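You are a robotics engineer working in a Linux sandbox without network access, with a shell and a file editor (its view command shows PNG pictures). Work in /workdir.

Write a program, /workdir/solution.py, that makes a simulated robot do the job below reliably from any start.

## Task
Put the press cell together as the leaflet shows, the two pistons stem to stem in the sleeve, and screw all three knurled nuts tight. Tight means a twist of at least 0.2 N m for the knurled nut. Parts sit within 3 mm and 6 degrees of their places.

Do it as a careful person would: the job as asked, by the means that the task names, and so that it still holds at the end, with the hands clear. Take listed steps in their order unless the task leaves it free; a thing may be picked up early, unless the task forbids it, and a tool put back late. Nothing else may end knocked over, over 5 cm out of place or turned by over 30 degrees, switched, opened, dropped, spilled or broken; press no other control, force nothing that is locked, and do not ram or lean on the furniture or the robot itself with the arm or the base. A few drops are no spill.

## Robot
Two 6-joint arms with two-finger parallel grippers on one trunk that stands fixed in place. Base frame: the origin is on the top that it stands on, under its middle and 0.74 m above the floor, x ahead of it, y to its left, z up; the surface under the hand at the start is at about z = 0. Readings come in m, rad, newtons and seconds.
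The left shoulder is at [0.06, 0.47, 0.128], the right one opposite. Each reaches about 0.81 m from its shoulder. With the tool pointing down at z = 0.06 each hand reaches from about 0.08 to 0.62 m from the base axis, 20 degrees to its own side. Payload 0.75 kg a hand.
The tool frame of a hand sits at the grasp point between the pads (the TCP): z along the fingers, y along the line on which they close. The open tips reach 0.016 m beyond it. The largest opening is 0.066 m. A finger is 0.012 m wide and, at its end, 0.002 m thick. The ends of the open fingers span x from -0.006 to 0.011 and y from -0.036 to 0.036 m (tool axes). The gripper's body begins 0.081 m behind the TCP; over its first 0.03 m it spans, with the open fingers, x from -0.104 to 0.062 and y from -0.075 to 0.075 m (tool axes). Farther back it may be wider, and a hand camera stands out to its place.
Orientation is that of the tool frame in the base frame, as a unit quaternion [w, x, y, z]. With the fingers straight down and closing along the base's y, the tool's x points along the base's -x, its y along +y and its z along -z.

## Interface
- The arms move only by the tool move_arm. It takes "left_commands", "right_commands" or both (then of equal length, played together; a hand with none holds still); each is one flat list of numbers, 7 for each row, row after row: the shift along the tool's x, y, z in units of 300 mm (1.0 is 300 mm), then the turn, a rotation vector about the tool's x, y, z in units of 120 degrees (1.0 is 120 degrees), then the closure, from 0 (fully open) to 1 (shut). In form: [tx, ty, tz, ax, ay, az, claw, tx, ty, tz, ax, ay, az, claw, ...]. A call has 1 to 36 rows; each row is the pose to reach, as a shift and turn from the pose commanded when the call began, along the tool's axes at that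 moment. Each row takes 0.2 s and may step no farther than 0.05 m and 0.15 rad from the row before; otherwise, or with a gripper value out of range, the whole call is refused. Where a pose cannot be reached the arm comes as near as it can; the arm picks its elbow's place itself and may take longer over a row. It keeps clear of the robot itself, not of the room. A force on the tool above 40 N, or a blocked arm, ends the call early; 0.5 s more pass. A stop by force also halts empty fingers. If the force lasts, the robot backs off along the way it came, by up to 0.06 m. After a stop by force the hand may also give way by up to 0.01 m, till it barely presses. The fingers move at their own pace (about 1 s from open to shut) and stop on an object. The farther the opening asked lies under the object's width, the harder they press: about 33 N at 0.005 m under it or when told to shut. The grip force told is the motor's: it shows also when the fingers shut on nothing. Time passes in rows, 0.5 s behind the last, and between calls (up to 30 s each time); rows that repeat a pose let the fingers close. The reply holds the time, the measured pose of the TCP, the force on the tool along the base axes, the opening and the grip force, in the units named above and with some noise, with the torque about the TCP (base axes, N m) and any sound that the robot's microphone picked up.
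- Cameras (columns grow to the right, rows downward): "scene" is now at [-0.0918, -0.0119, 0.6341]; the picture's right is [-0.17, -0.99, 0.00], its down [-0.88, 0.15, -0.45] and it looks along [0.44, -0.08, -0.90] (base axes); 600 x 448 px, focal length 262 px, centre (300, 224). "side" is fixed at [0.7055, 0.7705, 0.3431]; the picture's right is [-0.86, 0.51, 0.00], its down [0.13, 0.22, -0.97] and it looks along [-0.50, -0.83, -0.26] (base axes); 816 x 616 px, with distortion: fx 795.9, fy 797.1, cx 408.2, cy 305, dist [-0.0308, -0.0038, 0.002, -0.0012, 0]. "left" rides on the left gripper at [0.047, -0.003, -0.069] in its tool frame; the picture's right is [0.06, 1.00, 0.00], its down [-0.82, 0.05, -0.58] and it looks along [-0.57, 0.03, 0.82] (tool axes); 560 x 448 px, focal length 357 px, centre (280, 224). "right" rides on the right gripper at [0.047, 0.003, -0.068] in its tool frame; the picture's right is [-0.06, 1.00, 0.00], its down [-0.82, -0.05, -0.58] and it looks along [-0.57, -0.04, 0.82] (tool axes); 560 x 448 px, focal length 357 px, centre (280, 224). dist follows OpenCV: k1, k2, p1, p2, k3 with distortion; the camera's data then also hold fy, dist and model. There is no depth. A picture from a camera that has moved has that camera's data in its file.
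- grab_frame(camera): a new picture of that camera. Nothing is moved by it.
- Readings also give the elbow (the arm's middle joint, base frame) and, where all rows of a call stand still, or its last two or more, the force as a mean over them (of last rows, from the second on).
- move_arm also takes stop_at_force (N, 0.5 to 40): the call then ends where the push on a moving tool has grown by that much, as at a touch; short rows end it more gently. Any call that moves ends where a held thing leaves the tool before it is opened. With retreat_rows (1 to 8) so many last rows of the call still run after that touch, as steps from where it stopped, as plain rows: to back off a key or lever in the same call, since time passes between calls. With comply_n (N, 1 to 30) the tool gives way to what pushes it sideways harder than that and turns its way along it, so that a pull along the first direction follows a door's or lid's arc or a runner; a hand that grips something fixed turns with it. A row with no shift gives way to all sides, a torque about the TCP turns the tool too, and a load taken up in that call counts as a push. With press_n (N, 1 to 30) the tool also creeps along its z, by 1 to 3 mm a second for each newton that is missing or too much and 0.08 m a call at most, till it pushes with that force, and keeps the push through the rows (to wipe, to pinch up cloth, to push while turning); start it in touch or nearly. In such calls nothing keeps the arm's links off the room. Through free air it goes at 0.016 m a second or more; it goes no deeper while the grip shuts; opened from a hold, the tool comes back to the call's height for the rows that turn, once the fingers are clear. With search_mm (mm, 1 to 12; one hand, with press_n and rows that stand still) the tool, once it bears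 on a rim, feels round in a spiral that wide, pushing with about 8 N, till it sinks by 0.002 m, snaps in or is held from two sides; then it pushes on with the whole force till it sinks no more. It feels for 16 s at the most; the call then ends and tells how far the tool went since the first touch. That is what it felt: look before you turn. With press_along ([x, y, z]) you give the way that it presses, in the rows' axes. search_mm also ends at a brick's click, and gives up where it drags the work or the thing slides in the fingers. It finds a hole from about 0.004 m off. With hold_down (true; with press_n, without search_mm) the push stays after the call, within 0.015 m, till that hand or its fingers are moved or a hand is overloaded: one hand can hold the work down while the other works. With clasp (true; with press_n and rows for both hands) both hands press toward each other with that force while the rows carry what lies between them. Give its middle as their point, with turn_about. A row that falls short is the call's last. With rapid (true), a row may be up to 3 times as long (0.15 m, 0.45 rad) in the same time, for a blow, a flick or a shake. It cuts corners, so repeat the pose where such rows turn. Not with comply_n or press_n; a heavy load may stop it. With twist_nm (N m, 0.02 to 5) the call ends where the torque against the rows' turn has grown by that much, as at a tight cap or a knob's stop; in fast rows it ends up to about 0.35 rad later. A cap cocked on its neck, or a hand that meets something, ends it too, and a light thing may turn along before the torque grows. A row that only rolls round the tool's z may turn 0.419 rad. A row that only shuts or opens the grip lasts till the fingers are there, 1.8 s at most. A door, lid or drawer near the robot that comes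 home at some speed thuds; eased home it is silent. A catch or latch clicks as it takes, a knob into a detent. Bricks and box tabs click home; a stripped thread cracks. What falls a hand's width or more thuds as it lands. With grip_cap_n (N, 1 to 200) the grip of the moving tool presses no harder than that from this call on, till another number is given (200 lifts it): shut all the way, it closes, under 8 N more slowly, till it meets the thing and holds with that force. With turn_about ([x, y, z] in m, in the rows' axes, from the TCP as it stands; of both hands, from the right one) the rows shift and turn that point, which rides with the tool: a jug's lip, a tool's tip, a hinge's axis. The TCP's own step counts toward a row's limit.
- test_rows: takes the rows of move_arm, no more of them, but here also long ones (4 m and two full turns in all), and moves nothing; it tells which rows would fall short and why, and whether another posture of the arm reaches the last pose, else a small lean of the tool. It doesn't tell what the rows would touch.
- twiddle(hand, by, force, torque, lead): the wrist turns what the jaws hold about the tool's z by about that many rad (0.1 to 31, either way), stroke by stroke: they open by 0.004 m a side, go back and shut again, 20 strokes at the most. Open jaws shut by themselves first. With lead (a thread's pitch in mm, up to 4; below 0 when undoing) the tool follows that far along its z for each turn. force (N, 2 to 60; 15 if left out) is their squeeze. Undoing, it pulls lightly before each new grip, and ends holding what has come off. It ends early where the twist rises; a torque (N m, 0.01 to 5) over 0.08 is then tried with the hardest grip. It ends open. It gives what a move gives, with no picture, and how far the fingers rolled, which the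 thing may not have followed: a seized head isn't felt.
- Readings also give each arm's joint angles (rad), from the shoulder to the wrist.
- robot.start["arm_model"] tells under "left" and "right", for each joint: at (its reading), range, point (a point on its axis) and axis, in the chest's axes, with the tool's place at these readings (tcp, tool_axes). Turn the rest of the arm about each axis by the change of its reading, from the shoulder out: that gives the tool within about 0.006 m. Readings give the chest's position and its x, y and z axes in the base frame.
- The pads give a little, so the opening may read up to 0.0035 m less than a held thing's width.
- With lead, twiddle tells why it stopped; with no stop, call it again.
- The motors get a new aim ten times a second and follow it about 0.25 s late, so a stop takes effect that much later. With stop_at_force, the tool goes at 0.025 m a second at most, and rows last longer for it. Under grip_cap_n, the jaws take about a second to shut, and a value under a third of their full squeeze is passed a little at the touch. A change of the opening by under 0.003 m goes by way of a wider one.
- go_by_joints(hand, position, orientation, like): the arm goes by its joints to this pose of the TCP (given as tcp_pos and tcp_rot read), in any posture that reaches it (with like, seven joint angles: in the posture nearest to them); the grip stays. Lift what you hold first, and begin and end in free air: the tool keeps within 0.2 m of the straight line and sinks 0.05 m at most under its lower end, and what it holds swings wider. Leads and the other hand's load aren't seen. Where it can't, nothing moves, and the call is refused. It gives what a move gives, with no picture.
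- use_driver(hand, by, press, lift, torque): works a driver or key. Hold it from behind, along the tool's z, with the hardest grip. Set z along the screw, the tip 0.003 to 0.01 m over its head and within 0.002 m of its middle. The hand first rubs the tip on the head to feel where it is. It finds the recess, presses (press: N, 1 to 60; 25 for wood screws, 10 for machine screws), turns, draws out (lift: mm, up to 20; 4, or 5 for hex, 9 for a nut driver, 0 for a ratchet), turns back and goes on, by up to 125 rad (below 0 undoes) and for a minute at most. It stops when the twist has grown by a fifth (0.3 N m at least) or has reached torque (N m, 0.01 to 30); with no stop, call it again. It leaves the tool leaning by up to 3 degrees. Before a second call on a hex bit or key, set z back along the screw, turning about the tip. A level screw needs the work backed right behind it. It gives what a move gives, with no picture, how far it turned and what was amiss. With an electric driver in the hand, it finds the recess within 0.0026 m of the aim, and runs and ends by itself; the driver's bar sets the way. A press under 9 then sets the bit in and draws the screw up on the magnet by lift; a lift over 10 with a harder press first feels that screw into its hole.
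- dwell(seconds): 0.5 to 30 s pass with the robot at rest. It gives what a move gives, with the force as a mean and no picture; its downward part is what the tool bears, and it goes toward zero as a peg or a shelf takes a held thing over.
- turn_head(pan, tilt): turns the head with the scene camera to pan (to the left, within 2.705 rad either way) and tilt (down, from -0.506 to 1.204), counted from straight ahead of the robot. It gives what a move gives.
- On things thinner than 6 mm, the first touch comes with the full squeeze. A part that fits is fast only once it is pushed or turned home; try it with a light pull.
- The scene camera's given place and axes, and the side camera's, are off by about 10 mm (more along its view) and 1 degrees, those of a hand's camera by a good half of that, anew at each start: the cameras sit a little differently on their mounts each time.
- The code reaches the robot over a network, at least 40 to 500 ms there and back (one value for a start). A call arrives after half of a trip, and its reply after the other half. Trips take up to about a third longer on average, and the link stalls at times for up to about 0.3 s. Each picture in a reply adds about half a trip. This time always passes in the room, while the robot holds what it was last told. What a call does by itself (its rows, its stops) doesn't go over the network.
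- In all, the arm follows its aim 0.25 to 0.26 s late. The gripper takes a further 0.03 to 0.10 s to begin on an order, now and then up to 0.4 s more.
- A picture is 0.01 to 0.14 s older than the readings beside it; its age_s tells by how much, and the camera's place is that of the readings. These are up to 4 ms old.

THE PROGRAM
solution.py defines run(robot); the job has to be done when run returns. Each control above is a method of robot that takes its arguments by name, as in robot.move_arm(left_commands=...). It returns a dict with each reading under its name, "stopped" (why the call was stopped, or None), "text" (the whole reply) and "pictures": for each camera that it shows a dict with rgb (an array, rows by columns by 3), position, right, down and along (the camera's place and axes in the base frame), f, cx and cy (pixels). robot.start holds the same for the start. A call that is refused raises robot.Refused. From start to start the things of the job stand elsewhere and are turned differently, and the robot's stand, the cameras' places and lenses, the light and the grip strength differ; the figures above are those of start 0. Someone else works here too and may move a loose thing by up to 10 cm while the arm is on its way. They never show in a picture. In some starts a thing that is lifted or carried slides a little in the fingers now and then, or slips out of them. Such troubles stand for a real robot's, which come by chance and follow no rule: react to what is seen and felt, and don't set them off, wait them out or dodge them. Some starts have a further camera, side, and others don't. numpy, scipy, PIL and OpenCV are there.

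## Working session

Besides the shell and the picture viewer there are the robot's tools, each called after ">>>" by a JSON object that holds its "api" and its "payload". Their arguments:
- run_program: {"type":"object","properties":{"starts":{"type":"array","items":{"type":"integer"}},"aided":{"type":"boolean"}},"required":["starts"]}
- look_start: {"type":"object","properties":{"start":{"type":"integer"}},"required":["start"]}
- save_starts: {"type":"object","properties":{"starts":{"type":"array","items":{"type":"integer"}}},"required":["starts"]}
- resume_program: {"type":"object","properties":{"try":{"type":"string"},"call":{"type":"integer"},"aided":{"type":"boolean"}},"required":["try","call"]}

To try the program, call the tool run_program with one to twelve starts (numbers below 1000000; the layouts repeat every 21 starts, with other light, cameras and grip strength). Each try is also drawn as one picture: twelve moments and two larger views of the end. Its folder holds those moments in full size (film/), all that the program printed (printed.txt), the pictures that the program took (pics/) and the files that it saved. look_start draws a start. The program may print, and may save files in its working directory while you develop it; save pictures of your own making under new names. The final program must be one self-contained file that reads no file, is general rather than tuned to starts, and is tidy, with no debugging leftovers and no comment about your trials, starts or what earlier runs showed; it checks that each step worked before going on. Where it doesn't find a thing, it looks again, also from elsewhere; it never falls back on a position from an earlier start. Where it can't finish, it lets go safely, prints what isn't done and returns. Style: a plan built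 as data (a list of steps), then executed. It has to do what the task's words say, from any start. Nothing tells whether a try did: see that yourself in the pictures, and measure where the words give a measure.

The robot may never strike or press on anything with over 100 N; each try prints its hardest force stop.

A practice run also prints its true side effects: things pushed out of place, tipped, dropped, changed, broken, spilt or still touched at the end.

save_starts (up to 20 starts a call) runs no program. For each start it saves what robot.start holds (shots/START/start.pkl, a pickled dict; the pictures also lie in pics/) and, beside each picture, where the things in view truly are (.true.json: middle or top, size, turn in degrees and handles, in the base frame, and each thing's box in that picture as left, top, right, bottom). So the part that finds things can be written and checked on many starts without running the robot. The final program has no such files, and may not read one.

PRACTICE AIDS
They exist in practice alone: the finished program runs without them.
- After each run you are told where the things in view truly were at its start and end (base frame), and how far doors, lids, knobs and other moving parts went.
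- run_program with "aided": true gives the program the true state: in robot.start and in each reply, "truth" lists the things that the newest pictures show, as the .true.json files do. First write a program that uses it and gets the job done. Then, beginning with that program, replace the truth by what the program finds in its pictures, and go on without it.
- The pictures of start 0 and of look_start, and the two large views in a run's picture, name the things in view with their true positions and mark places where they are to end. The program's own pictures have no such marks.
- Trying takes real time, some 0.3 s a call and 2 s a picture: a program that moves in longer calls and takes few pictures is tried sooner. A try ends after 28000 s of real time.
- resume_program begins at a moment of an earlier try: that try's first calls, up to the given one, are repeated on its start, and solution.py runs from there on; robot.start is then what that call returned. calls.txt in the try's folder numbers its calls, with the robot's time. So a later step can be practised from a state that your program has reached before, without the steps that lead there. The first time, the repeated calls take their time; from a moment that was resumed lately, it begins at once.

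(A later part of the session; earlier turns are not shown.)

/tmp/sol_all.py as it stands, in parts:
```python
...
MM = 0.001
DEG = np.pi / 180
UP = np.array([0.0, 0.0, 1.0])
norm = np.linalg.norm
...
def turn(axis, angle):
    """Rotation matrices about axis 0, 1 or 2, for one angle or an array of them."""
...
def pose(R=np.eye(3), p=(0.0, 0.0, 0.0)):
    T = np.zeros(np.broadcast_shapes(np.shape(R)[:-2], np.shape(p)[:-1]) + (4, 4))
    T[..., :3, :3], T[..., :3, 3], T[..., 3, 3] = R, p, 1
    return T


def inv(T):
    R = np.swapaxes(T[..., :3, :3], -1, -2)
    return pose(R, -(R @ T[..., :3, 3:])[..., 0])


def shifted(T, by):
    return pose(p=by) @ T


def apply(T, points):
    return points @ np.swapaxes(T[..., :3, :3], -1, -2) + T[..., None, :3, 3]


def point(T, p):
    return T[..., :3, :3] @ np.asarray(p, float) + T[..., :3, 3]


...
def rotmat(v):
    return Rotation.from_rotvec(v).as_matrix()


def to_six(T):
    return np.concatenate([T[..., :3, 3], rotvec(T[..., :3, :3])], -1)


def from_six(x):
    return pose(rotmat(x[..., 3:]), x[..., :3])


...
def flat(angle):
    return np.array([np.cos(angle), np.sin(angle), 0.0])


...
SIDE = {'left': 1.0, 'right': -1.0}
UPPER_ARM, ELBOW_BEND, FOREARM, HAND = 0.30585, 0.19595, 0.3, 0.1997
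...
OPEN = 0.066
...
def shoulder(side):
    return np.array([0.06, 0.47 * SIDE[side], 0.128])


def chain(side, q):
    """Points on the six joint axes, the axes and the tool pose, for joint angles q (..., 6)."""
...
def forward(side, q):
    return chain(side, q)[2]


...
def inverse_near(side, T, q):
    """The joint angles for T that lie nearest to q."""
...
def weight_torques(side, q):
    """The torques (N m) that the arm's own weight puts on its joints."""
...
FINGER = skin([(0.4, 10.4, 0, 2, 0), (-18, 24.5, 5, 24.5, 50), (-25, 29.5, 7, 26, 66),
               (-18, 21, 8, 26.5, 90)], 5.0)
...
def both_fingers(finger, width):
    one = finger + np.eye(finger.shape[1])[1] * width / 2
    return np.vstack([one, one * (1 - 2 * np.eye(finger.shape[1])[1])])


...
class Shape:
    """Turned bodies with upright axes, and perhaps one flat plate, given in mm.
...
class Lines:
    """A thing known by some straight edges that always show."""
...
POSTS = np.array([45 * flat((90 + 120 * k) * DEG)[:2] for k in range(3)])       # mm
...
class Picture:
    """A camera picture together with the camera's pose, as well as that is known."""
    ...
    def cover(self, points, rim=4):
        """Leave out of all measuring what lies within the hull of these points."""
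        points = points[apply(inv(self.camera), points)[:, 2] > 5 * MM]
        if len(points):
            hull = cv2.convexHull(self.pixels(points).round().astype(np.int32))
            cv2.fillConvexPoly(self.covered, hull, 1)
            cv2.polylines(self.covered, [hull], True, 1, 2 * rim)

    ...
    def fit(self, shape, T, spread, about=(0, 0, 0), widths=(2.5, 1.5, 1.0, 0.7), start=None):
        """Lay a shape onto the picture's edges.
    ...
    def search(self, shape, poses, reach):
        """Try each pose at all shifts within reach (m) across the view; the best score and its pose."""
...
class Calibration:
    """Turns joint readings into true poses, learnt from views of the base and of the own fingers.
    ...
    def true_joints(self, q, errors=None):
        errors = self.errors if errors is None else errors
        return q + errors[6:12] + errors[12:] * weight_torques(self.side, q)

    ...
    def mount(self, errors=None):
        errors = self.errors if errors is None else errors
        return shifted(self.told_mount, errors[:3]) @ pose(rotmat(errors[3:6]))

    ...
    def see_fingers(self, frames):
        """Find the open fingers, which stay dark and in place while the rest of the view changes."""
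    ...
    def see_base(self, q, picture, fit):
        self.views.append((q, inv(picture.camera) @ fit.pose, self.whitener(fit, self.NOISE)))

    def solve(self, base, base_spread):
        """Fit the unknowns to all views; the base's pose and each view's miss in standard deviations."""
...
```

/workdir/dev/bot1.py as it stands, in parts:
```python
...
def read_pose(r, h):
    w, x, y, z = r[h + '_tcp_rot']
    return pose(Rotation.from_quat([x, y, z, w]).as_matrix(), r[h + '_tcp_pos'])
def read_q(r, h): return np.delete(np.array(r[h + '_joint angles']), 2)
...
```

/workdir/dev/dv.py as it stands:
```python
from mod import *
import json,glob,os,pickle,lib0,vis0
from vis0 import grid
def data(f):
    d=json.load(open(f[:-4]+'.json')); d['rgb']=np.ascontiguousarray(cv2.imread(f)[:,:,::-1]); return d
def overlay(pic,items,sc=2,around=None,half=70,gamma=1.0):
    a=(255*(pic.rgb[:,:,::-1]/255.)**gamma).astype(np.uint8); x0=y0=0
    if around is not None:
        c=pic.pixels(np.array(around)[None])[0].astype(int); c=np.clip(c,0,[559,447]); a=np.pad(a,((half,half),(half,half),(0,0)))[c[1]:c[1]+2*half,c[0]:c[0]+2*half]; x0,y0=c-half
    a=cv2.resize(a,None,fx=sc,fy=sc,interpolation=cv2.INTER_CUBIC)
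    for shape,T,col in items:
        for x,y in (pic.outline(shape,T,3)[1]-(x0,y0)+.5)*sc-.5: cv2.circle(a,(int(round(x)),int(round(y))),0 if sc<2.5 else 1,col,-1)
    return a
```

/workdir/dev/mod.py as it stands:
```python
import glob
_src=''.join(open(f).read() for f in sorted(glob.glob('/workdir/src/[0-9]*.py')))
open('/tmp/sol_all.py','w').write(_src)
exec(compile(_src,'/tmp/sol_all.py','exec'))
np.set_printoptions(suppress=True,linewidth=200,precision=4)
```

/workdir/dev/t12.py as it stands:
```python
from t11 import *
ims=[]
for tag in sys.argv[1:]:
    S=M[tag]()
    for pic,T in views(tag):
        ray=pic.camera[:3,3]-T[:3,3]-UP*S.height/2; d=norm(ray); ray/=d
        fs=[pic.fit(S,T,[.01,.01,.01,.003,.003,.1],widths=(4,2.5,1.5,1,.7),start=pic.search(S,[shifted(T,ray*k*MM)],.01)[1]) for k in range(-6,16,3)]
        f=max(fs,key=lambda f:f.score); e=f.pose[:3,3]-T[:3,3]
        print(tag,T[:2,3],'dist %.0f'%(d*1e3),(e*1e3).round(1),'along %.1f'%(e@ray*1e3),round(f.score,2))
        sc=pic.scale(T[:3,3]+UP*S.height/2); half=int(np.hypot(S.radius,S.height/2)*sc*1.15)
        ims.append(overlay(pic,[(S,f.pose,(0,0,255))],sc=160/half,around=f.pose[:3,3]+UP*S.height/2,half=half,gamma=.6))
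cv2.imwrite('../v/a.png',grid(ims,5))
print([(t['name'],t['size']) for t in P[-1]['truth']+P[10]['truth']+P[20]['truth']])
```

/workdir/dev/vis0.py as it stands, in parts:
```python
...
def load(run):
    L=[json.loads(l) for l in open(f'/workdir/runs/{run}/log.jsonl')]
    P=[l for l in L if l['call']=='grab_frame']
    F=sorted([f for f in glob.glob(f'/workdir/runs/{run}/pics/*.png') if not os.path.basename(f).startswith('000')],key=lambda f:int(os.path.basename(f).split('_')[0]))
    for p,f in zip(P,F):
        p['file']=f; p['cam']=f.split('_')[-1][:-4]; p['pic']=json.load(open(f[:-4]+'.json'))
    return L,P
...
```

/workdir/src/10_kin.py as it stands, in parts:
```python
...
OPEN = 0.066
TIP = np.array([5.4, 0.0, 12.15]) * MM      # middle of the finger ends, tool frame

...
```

View /workdir/v/a.png

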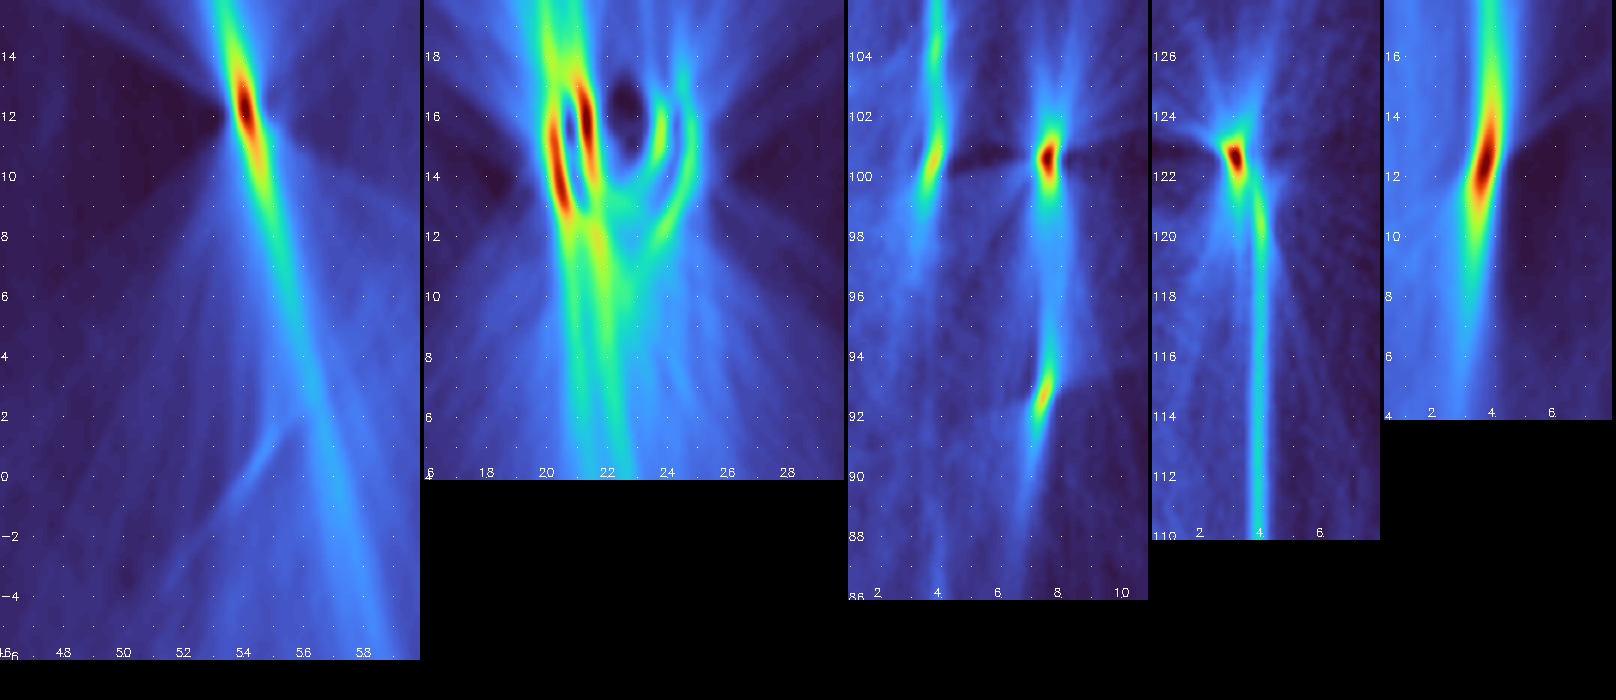

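```bash
cd /workdir/dev && cat > t16.py <<'E'
from dv import *
import sys,mod
np.set_printoptions(precision=2)
CAL=pickle.load(open('cal3.pkl','rb')); PO=POSTS/norm(POSTS[0])*44
def base(ring,ch):
    POST=[(3.85,12),(3.85,92.3),(7.55,92.3),(7.55,100.3),(3.85,100.3),(3.85,121.4),(3.1,122.3),(0,122.3)]
    d=[(0,1),(54.9,1),(54.9,11),(54,12)] if ch else [(0,0),(54.1,0),(54.1,12)]
    if ring: d+=[(24.4,12),(24.4,14.4),(23.8,15),(21.4,15),(20.4,14),(20.4,12)]
    return Shape([(0,0,d+[(0,12)])]+[(x,y,POST) for x,y in PO])
D={}
for run in ('007_start0','007_start2','007_start14'):
    L,P=vis0.load(run); t=[t for t in P[0]['truth'] if t['name']=='press cell base'][0]
    for h in SIDE:
        B=pose(turn(2,t['yaw']*DEG),[*t['centre'][:2],0])
        Q=[p for p in P if p['cam']==h and p['tag']=='base']; pics=[Picture(data(p['file'])) for p in Q]
        c=Calibration(h,CAL[run,h][0]); c.errors=CAL[run,h][1]; qs=[inverse_near(h,pic.camera@inv(c.told_mount),lib0.read_q(p,h)) for p,pic in zip(Q,pics)]
        for q,pic in zip(qs,pics):
            T=forward(h,c.true_joints(q)); pic.camera=T@c.mount()
            for f in np.split(both_fingers(FINGER,OPEN),2): pic.cover(apply(T,f))
        c.see_fingers([data(p['file']) for p in Q]); D[run,h]=B,qs,pics,c.fingers[0]
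for ring,ch in ((0,0),(0,1),(1,1)):
    S=base(ring,ch); F=[]; print(ring,ch)
    for (run,h),(B,qs,pics,fi) in D.items():
        c=Calibration(h,CAL[run,h][0]); fs=[pic.fit(S,B,[.02]*3+[.05]*3,widths=(5,3,2,1.2,.8,.7)) for pic in pics]
        for q,pic,f in zip(qs,pics,fs): c.see_base(q,pic,f)
        B1,miss=c.solve(B,.001); c.views=[v for v,m in zip(c.views,miss) if m<9]; B1,miss=c.solve(B,.001)
        E=np.array([(norm(point(v[1],UP*.06)),norm(point(inv(forward(h,c.true_joints(v[0]))@c.mount())@B1,UP*.06))) for v in c.views])
        F.append(to_six(c.mount()@fi)*np.r_[[1e3]*3,[1/DEG]*3])
        print(run,h,c.errors[:3]*1e3,c.errors[3:]/DEG,len(miss),'miss %.2f slope %.2f%% score %.2f'%(miss.mean(),np.polyfit(E[:,0],E[:,0]-E[:,1],1)[0]*100,np.mean([f.score for f in fs])),F[-1])
    print(np.mean(F,0),np.std(F,0))
E
time python3 t16.py
```

```text
0 0
007_start0 left [-5.94  2.17 -1.58] [-0.59 -0.02  0.05  0.55  1.13 -0.32 -2.2   0.54 -0.47 -0.   -0.03 -0.02  0.03 -0.04 -0.04] 22 miss 2.96 slope 0.31% score 0.81 [-2.68  0.29  4.93  0.18  0.   -0.66]
007_start0 right [-4.66 -3.34 13.4 ] [ 0.76  0.04 -0.14  0.12 -0.16  0.17  0.02 -0.56 -1.11 -0.    0.   -0.02  0.04  0.04 -0.01] 22 miss 2.00 slope -0.11% score 0.79 [-2.8   1.25  5.92 -0.11  0.2  -0.39]
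007_start2 left [-2.44  0.99 -6.26] [-0.22 -0.34  0.05  0.09  0.26  0.1   2.36 -2.41 -1.67 -0.    0.02 -0.02 -0.01 -0.03  0.03] 13 miss 3.29 slope -0.60% score 0.69 [-1.33  0.04  4.48  0.28 -0.1   0.59]
007_start2 right [-1.11 -2.2  -4.27] [-0.06 -0.22 -0.34 -1.49 -0.29  0.87  3.77  0.62 -1.1   0.   -0.02 -0.19 -0.11  0.16 -0.01] 20 miss 2.90 slope -0.27% score 0.83 [-3.5   0.63  5.85 -0.17 -0.    0.52]
007_start14 left [-3.19 -0.24 -8.72] [-0.24  0.05 -0.17 -1.03  0.1  -0.14  2.33  0.42  1.13 -0.   -0.01  0.02 -0.01 -0.01 -0.04] 22 miss 1.68 slope -0.69% score 0.82 [-2.24 -0.66  5.9   0.18  0.11 -0.13]
007_start14 right [6.86 3.16 6.02] [ 0.33  0.19 -0.08 -0.21  0.26  0.47  0.61 -0.88 -0.95 -0.    0.   -0.01 -0.19 -0.17 -0.07] 22 miss 3.69 slope 0.15% score 0.78 [-2.64  0.12  4.85 -0.1  -0.07 -0.5 ]
[-2.53  0.28  5.32  0.04  0.02 -0.1 ] [0.65 0.58 0.59 0.18 0.1  0.49]
0 1
007_start0 left [-5.92  2.18 -1.71] [-0.58 -0.03  0.04  0.55  1.12 -0.28 -2.2   0.55 -0.46  0.   -0.04 -0.02  0.11 -0.01 -0.05] 22 miss 2.92 slope 0.41% score 0.77 [-2.65  0.29  4.8   0.19  0.01 -0.66]
007_start0 right [-4.6  -3.4  13.13] [ 0.79  0.05 -0.13  0.13 -0.16  0.35  0.02 -0.51 -1.1  -0.   -0.   -0.07  0.08  0.18  0.03] 22 miss 1.97 slope 0.01% score 0.73 [-2.71  1.21  5.67 -0.13  0.22 -0.39]
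007_start2 left [-2.66  0.89 -6.41] [-0.19 -0.3   0.06  0.13  0.47 -0.08  2.3  -2.38 -1.57  0.   -0.   -0.02  0.    0.07  0.  ] 12 miss 2.60 slope -0.28% score 0.68 [-1.51 -0.01  4.36  0.25 -0.07  0.58]
007_start2 right [-1.3  -2.22 -4.17] [-0.03 -0.22 -0.34 -1.52 -0.31  1.03  3.79  0.62 -1.12 -0.   -0.02 -0.24 -0.08  0.23 -0.04] 18 miss 2.32 slope -0.01% score 0.79 [-3.65  0.61  5.98 -0.17  0.03  0.52]
007_start14 left [-3.05 -0.21 -9.06] [-0.24  0.04 -0.18 -1.04  0.08  0.05  2.33  0.41  1.13 -0.   -0.01 -0.02  0.01  0.04 -0.04] 22 miss 1.71 slope 0.15% score 0.77 [-2.1  -0.64  5.57  0.19  0.11 -0.13]
007_start14 right [6.97 3.1  5.85] [ 0.33  0.2  -0.08 -0.21  0.39  0.33  0.59 -0.86 -0.96 -0.   -0.02  0.02 -0.13 -0.17 -0.02] 22 miss 3.59 slope 0.34% score 0.74 [-2.54  0.07  4.69 -0.11 -0.07 -0.5 ]
[-2.53  0.26  5.18  0.04  0.04 -0.1 ] [0.65 0.57 0.59 0.18 0.1  0.48]
1 1
007_start0 left [-5.93  2.17 -1.81] [-0.57 -0.02  0.05  0.55  1.11 -0.29 -2.21  0.55 -0.46 -0.   -0.04 -0.01  0.11 -0.01 -0.03] 22 miss 2.89 slope 0.48% score 0.73 [-2.64  0.29  4.7   0.18  0.02 -0.66]
007_start0 right [-4.58 -3.42 13.12] [ 0.79  0.06 -0.12  0.13 -0.15  0.34  0.02 -0.52 -1.1   0.   -0.   -0.07  0.09  0.19  0.05] 22 miss 1.88 slope 0.02% score 0.69 [-2.69  1.19  5.65 -0.13  0.22 -0.39]
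007_start2 left [-2.93  0.59 -6.24] [-0.14 -0.26  0.08  0.16  0.44 -0.24  2.26 -2.38 -1.54  0.   -0.    0.02  0.09  0.19 -0.02] 13 miss 2.96 slope 0.56% score 0.67 [-1.7  -0.25  4.57  0.21 -0.01  0.58]
007_start2 right [-1.1  -2.12 -4.27] [-0.04 -0.23 -0.35 -1.5  -0.33  0.91  3.79  0.61 -1.1  -0.   -0.02 -0.2  -0.02  0.2   0.03] 20 miss 2.71 slope 0.06% score 0.78 [-3.46  0.7   5.86 -0.15  0.02  0.52]
007_start14 left [-3.02 -0.19 -9.09] [-0.24  0.04 -0.18 -1.04  0.07  0.02  2.33  0.41  1.14  0.   -0.01 -0.01  0.04  0.05 -0.03] 22 miss 1.56 slope 0.14% score 0.74 [-2.08 -0.63  5.53  0.19  0.11 -0.14]
007_start14 right [6.82 3.11 5.72] [ 0.37  0.2  -0.08 -0.21  0.36  0.39  0.59 -0.86 -0.96  0.   -0.01  0.01 -0.12 -0.16  0.01] 22 miss 3.69 slope 0.32% score 0.72 [-2.64  0.08  4.59 -0.11 -0.03 -0.5 ]
[-2.54  0.23  5.15  0.03  0.05 -0.1 ] [0.55 0.6  0.54 0.17 0.09 0.48]
real	0m33.159s
user	0m32.693s
sys	0m0.483s
```

```bash
cd /workdir && cat > src/21_parts.py <<'E'


POSTS = np.array([44 * flat((90 + 120 * k) * DEG)[:2] for k in range(3)])       # mm
POST = [(3.85, 12), (3.85, 92.3), (7.55, 92.3), (7.55, 100.3), (3.85, 100.3), (3.85, 121.4), (3.1, 122.3),
        (0, 122.3)]
BASE = Shape([(0, 0, [(0, 1), (54.9, 1), (54.9, 11), (54, 12), (0, 12)])] + [(x, y, POST) for x, y in POSTS])
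FINGER_EDGES = Lines(*[
    (np.array(edge) * MM + TIP + (0, OPEN / 2, 0)) * (1, side, 1) for side in (-1, 1)
    for edge in ([(5.3, 2.31, -1.5), (12.13, 17.74, -36)], [(-5.46, 0.15, -1.5), (-23.07, 5.05, -50)],
                 [(-3.6, 0, 0), (3.7, 0, 0)])])
E
sed -i 's/TIP = np.array(\[5.4, 0.0, 12.15\]) \* MM /TIP = np.array([2.9, 0.0, 17.0]) * MM  /' src/10_kin.py
cd dev && cat > t17.py <<'E'
from dv import *
np.set_printoptions(precision=2)
CAL={}; D={}
for run in ('007_start0','007_start2','007_start14'):
    L,P=vis0.load(run); t=[t for t in P[0]['truth'] if t['name']=='press cell base'][0]
    for h in SIDE:
        B=B0=pose(turn(2,t['yaw']*DEG),[*t['centre'][:2],0])
        Q=[p for p in P if p['cam']==h and p['tag']=='base']; pics=[Picture(data(p['file'])) for p in Q]
        c=Calibration(h,inv(lib0.read_pose(Q[0],h))@pics[0].camera); qs=[inverse_near(h,pic.camera@inv(c.told_mount),lib0.read_q(p,h)) for p,pic in zip(Q,pics)]
        fs=c.see_fingers([data(p['file']) for p in Q])
        for it in range(2):
          c.views=[]
          for q,pic in zip(qs,pics):
            T=forward(h,c.true_joints(q)); pic.camera=T@c.mount(); pic.covered[:]=0
            for f in np.split(both_fingers(FINGER,OPEN),2): pic.cover(apply(T,f))
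            s,G=pic.search(BASE,[B],0.04 if it==0 else .003); f=pic.fit(BASE,G,[.02]*3+[.05]*3,widths=(5,3,2,1.2,.8,.7)[2*it:])
            c.see_base(q,pic,f)
            if it==0: B,miss=c.solve(B0,.001)
        B,miss=c.solve(B0,.001)
        print(run,h,c.errors[:3]*1e3,c.errors[3:]/DEG); print('  ',miss.round(1)); CAL[run,h]=(c.told_mount,c.errors)
        D[run,h]=dict(views=c.views,fingers=c.fingers,B=B0,cmd=[np.array(p['cmd'][h]) for p in Q],rq=[lib0.read_q(p,h) for p in Q])
pickle.dump(CAL,open('cal3.pkl','wb')); pickle.dump(D,open('calviews.pkl','wb'))
E
python3 t17.py; python3 t12.py nut piston jacket cup sleeve | head -21
```

```text
007_start0 left [-5.84  2.53 -1.67] [-0.59 -0.42  0.64  0.55  1.14 -0.27 -2.2   0.55  0.25 -0.   -0.04 -0.02  0.11 -0.02 -0.05]
   [2.9 2.6 2.8 1.7 2.2 2.5 3.1 1.8 3.6 2.5 2.7 3.9 3.7 4.4 3.2 3.2 3.5 3.2 2.4 2.4 3.2 3.1]
007_start0 right [-4.46 -3.33 12.81] [ 0.77 -0.13  0.17  0.11 -0.16  0.27  0.02 -0.54 -1.47  0.    0.   -0.04  0.04  0.1   0.01]
   [0.9 1.1 1.1 2.2 2.3 1.6 1.2 1.5 2.9 4.3 1.7 1.4 2.7 3.3 2.  2.  2.1 1.4 1.9 1.8 2.4 3.2]
007_start2 left [-3.47  0.15 -6.11] [-0.07  0.06 -0.32  0.15  0.41 -0.48  2.26 -2.43 -2.17 -0.   -0.01  0.1   0.01 -0.01 -0.03]
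   [ 1.6  3.3  2.2  2.4  4.1  3.4  2.7  3.1  2.3  4.5  3.8  2.6  2.1  3.6  3.9  2.9  2.9 13.6  4.4  3.6  3.9  4.5]
007_start2 right [-1.04 -2.98 -4.6 ] [-0.05  0.13 -0.79 -1.51 -0.28  0.98  3.78  0.61 -0.6  -0.   -0.02 -0.21 -0.12  0.1  -0.04]
   [2.4 3.2 3.3 2.4 1.4 1.9 2.4 2.4 3.3 1.8 2.  2.7 4.  3.8 2.1 2.1 2.1 1.7 3.  3.2 3.1 1.4]
007_start14 left [-3.14  0.08 -9.36] [-0.22 -0.08 -0.03 -1.04  0.13  0.01  2.33  0.41  1.31  0.   -0.01 -0.01 -0.03 -0.   -0.05]
   [2.2 2.4 1.5 0.8 1.9 2.2 2.2 1.3 1.7 2.1 1.8 2.4 2.5 1.5 1.6 1.6 1.2 1.6 1.1 1.9 2.2 1.3]
007_start14 right [6.84 3.49 5.94] [ 0.34 -0.04  0.27 -0.21  0.36  0.39  0.6  -0.87 -1.38  0.   -0.01  0.   -0.15 -0.15 -0.03]
   [2.4 3.6 2.3 2.1 2.1 3.  3.1 3.9 3.8 4.1 1.8 5.9 2.8 4.5 5.2 6.1 5.1 4.9 3.9 2.  3.4 4.4]
nut [0.325 0.15 ] dist 152 [-1.6  2.8  1.3] along 2.1 0.81
nut [0.325 0.15 ] dist 113 [-1.5  3.   0.2] along 1.3 0.69
nut [0.325 0.15 ] dist 88 [-3.7  4.5 -0.7] along 4.3 0.55
nut [0.325 0.15 ] dist 119 [-1.   2.1  1.8] along 1.9 0.69
piston [0.385 0.025] dist 139 [-0.3  2.  -2.1] along -1.6 0.81
piston [0.385 0.025] dist 110 [-0.4  2.  -3. ] along -2.0 0.73
piston [0.385 0.025] dist 92 [-0.6  1.9 -3. ] along -0.2 0.76
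piston [0.385 0.025] dist 93 [-0.4  1.4 -3.1] along 0.1 0.75
piston [ 0.042 -0.23 ] dist 151 [ 0.5  0.9 -2.5] along -2.7 0.65
piston [ 0.042 -0.23 ] dist 113 [ 0.6  1.1 -2.3] along -2.5 0.68
piston [ 0.042 -0.23 ] dist 94 [ 0.6  0.8 -2.1] along -2.2 0.68
jacket [ 0.304 -0.26 ] dist 149 [ 1.   2.2 -1.5] along -1.6 0.66
jacket [ 0.304 -0.26 ] dist 111 [ 0.8  1.7 -0.7] along -0.9 0.57
jacket [ 0.304 -0.26 ] dist 81 [ 0.2  1.8 -0.9] along -0.6 0.56
jacket [ 0.304 -0.26 ] dist 117 [ 0.9  2.1 -1. ] along -1.1 0.81
cup [0.11  0.005] dist 149 [-0.6  0.6 -1.3] along -1.0 0.58
cup [0.11  0.005] dist 112 [-0.8  0.5 -1.4] along -0.8 0.58
cup [0.11  0.005] dist 107 [-1.2  0.8 -1.5] along -1.2 0.53
sleeve [-0.005 -0.292] dist 153 [ 0.6  1.  -3. ] along -3.1 0.54
sleeve [-0.005 -0.292] dist 115 [ 0.7  0.7 -1.7] along -1.7 0.53
sleeve [-0.005 -0.292] dist 97 [ 1.2 -0.4  0.5] along 0.8 0.54
```

```bash
cd /workdir/dev && cat > t18.py <<'E'
from dv import *
np.set_printoptions(precision=2)
CAL=pickle.load(open('cal3.pkl','rb')); D=pickle.load(open('calviews.pkl','rb'))
G=dict(mount=(6,np.r_[[.008]*3,[.6*DEG]*3]),off=(6,2*DEG),bxy=(3,[.003,.003,.01]),bz=(1,.003),sag=(6,.2*DEG),play=(6,.3*DEG),link=(3,.002),root=(5,[.002]*3+[.005]*2),gain=(6,.01),fr=(6,.3),ecc=(12,.3*DEG),geo=(30,np.tile([.001]*3+[.003]*3,5)))
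def fit(key,use):
    d=D[key]; h=key[1]; V=d['views']; keep=[i for i in range(22) if (key,i)!=(('007_start2','left'),17)]; q,seen,W=(np.array(c)[keep] for c in zip(*V)); tau=weight_torques(h,q); cmd=np.array(d['cmd'])[keep]
    def un(x):
        p={k:np.zeros(n) for k,(n,s) in G.items()}; i=0
        for k in use: n,s=G[k]; p[k]=x[i:i+n]*s; i+=n
        return p
    def res(x):
        p=un(x); m=shifted(CAL[key][0],p['mount'][:3])@pose(rotmat(p['mount'][3:]))
        qq=q+p['off']+p['sag']*tau+p['play']*np.tanh(tau/.05)+p['gain']*(q-q.mean(0))+p['fr']*(cmd-q)+p['ecc'][:6]*np.sin(q)+p['ecc'][6:]*np.cos(q)
        P,A,T=chain(h,qq); T=T.copy(); T[:,:3,3]+=p['link'][0]*(P[:,2]-P[:,0])/.3+p['link'][1]*(P[:,3]-P[:,2])/.3+p['link'][2]*T[:,:3,2]
        if 'geo' in use:
            for j in range(4,-1,-1):
                z=A[:,j]; xx=A[:,j+1] if j!=1 else (P[:,2]-P[:,0])/UPPER_ARM; F=pose(np.stack([xx,np.cross(z,xx),z],-1),P[:,j]); T=F@from_six(p['geo'][6*j:6*j+6])@inv(F)@T
        S=pose(p=shoulder(h)); T=S@from_six(np.r_[p['root'],0])@inv(S)@T
        B=shifted(d['B'],[*p['bxy'][:2],p['bz'][0]])@pose(turn(2,p['bxy'][2]))
        return np.r_[(W@to_six(inv(T@m@seen)@B)[...,None]).ravel(),d['fingers'][1]@to_six(inv(m@d['fingers'][0])),x]
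    r=least_squares(res,np.zeros(sum(G[k][0] for k in use))); return 2*r.cost,un(r.x),r.fun
if __name__=='__main__':
  for extra in ([],['bz'],['sag'],['play'],['link'],['root'],['gain'],['fr'],['ecc'],['geo'],['bz','play'],['bz','gain'],['bz','link'],['bz','fr'],['bz','geo'],['bz','ecc']):
    R=[fit(k,['mount','off','bxy']+extra) for k in D]; print(extra,np.array([r[0] for r in R]).round())
    if extra in (['bz'],['link'],['bz','link']): print('   ',[np.r_[r[1]['bxy'][:2],r[1]['bz'],r[1]['link']].__mul__(1e3).round(1).tolist() for r in R])
E
python3 t18.py
```

```text
[] [255. 173. 249. 254. 108. 350.]
['bz'] [203. 141. 249. 199.  84. 348.]
    [[0.8, 2.3, 2.5, 0.0, 0.0, 0.0], [-0.0, 2.1, 1.5, 0.0, 0.0, 0.0], [4.2, -4.1, 0.1, 0.0, 0.0, 0.0], [-1.9, 4.5, 2.0, 0.0, 0.0, 0.0], [-0.5, -1.6, 1.4, 0.0, 0.0, 0.0], [2.0, 1.5, -0.5, 0.0, 0.0, 0.0]]
['sag'] [205. 170. 237. 218. 105. 323.]
['play'] [245. 172. 238. 245. 108. 332.]
['link'] [189. 158. 241. 218.  88. 350.]
    [[1.6, 0.1, 0.0, -0.3, 1.7, 0.4], [0.4, 3.0, 0.0, 0.2, 0.9, 1.0], [4.7, -6.3, 0.0, 1.2, 1.4, 1.1], [-2.2, 3.1, 0.0, -2.0, -0.9, -0.9], [0.7, -3.4, 0.0, 0.9, 1.4, 1.8], [2.0, 1.5, 0.0, 0.1, 0.1, 0.2]]
['root'] [ 69.  83. 116.  85.  67.  74.]
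['gain'] [209. 162. 231. 227.  96. 343.]
['fr'] [247. 172. 240. 245. 104. 324.]
['ecc'] [197. 150. 216. 202.  90. 328.]
['geo'] [109.  94. 130. 103.  68. 159.]
['bz', 'play'] [193. 140. 238. 176.  82. 331.]
['bz', 'gain'] [177. 134. 229. 181.  83. 342.]
['bz', 'link'] [177. 141. 241. 182.  81. 345.]
    [[1.1, 1.7, 1.7, -0.4, 0.8, -0.5], [-0.2, 1.9, 1.6, -0.2, -0.2, -0.3], [4.7, -6.6, -0.3, 1.2, 1.6, 1.2], [-2.7, 1.6, 2.2, -2.3, -2.2, -2.3], [0.3, -2.7, 1.1, 0.8, 0.9, 1.2], [2.3, 2.1, -1.1, -0.1, 0.4, 0.5]]
['bz', 'fr'] [199. 140. 240. 186.  79. 322.]
['bz', 'geo'] [106.  93. 130. 102.  68. 159.]
['bz', 'ecc'] [168. 123. 214. 158.  77. 328.]
```

```bash
cd /workdir/dev && cat > t19.py <<'E'
from t18 import *
G['root']=(5,[.004]*3+[.01]*2); G['bxy']=(3,[.0003,.0003,.005])
for extra in ([],['sag'],['play'],['link'],['gain'],['fr'],['ecc'],['geo'],['sag','play']):
    R=[fit(k,['mount','off','bxy','root']+extra) for k in D]; print(extra,np.array([r[0] for r in R]).round())
    if not extra:
        for r in R: print('   ',r[1]['root']*1e3,r[1]['off']/DEG)
    if extra in (['sag'],['play'],['link']):
        for r in R: print('   ',r[1][extra[0]]*1e3)
E
python3 t19.py
```

```text
[] [ 66.  82. 116.  82.  66.  68.]
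    [-1.91 -2.08 -2.14  4.61 -7.83] [ 0.38  0.37 -0.13 -2.09  0.56  0.75]
    [ 0.37 -2.25 -1.61  2.71  3.43] [ 0.3  -0.21  0.07 -0.07 -0.46 -1.72]
    [-8.32  3.58 -0.52  0.71 -8.76] [-0.68  0.43 -0.09  2.43 -2.43 -1.74]
    [ 3.5  -5.26 -1.9   8.24  3.18] [-0.98 -0.15  0.12  3.64  0.67 -0.74]
    [ 1.35  2.15 -1.51 -3.29  0.82] [-0.8  -0.04  0.08  2.28  0.44  1.19]
    [ -1.52  -1.98  -0.72   2.1  -14.21] [-0.22  0.66  0.43  0.73 -0.9  -0.67]
['sag'] [ 57.  78. 107.  69.  65.  63.]
    [ 0.   -0.35  0.22  1.47  0.72 -1.52]
    [-0.    0.08 -1.41  0.47  2.1  -0.54]
    [ 0.   -0.16 -2.09 -0.28  1.69  0.87]
    [-0.    0.09 -2.41 -0.75  0.58 -0.98]
    [ 0.    0.07 -0.75  0.57 -0.45 -0.23]
    [ 0.   -0.33 -0.41 -0.55 -0.08 -0.93]
['play'] [ 63.  82. 113.  79.  65.  68.]
    [-0.    0.16 -0.04  0.16  0.43 -0.44]
    [-0.   -0.08  0.03  0.05  0.02 -0.03]
    [ 0.    0.19 -0.04  0.16  0.44  0.35]
    [-0.   -0.08  0.05 -0.41 -0.31 -0.39]
    [ 0.   -0.02  0.03  0.04 -0.19 -0.12]
    [-0.    0.26  0.17  0.07  0.13 -0.28]
['link'] [ 47.  82. 108.  75.  60.  62.]
    [0.23 1.35 0.37]
    [ 0.03  0.14 -0.06]
    [0.52 1.02 0.35]
    [-1.16 -0.57 -0.71]
    [1.27 1.47 1.68]
    [-0.53  0.44 -0.18]
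['gain'] [ 48.  78. 105.  74.  65.  60.]
['fr'] [ 64.  77. 102.  72.  64.  65.]
['ecc'] [50. 78. 91. 67. 63. 57.]
['geo'] [40. 67. 87. 60. 53. 51.]
['sag', 'play'] [ 54.  78. 102.  68.  64.  62.]
```

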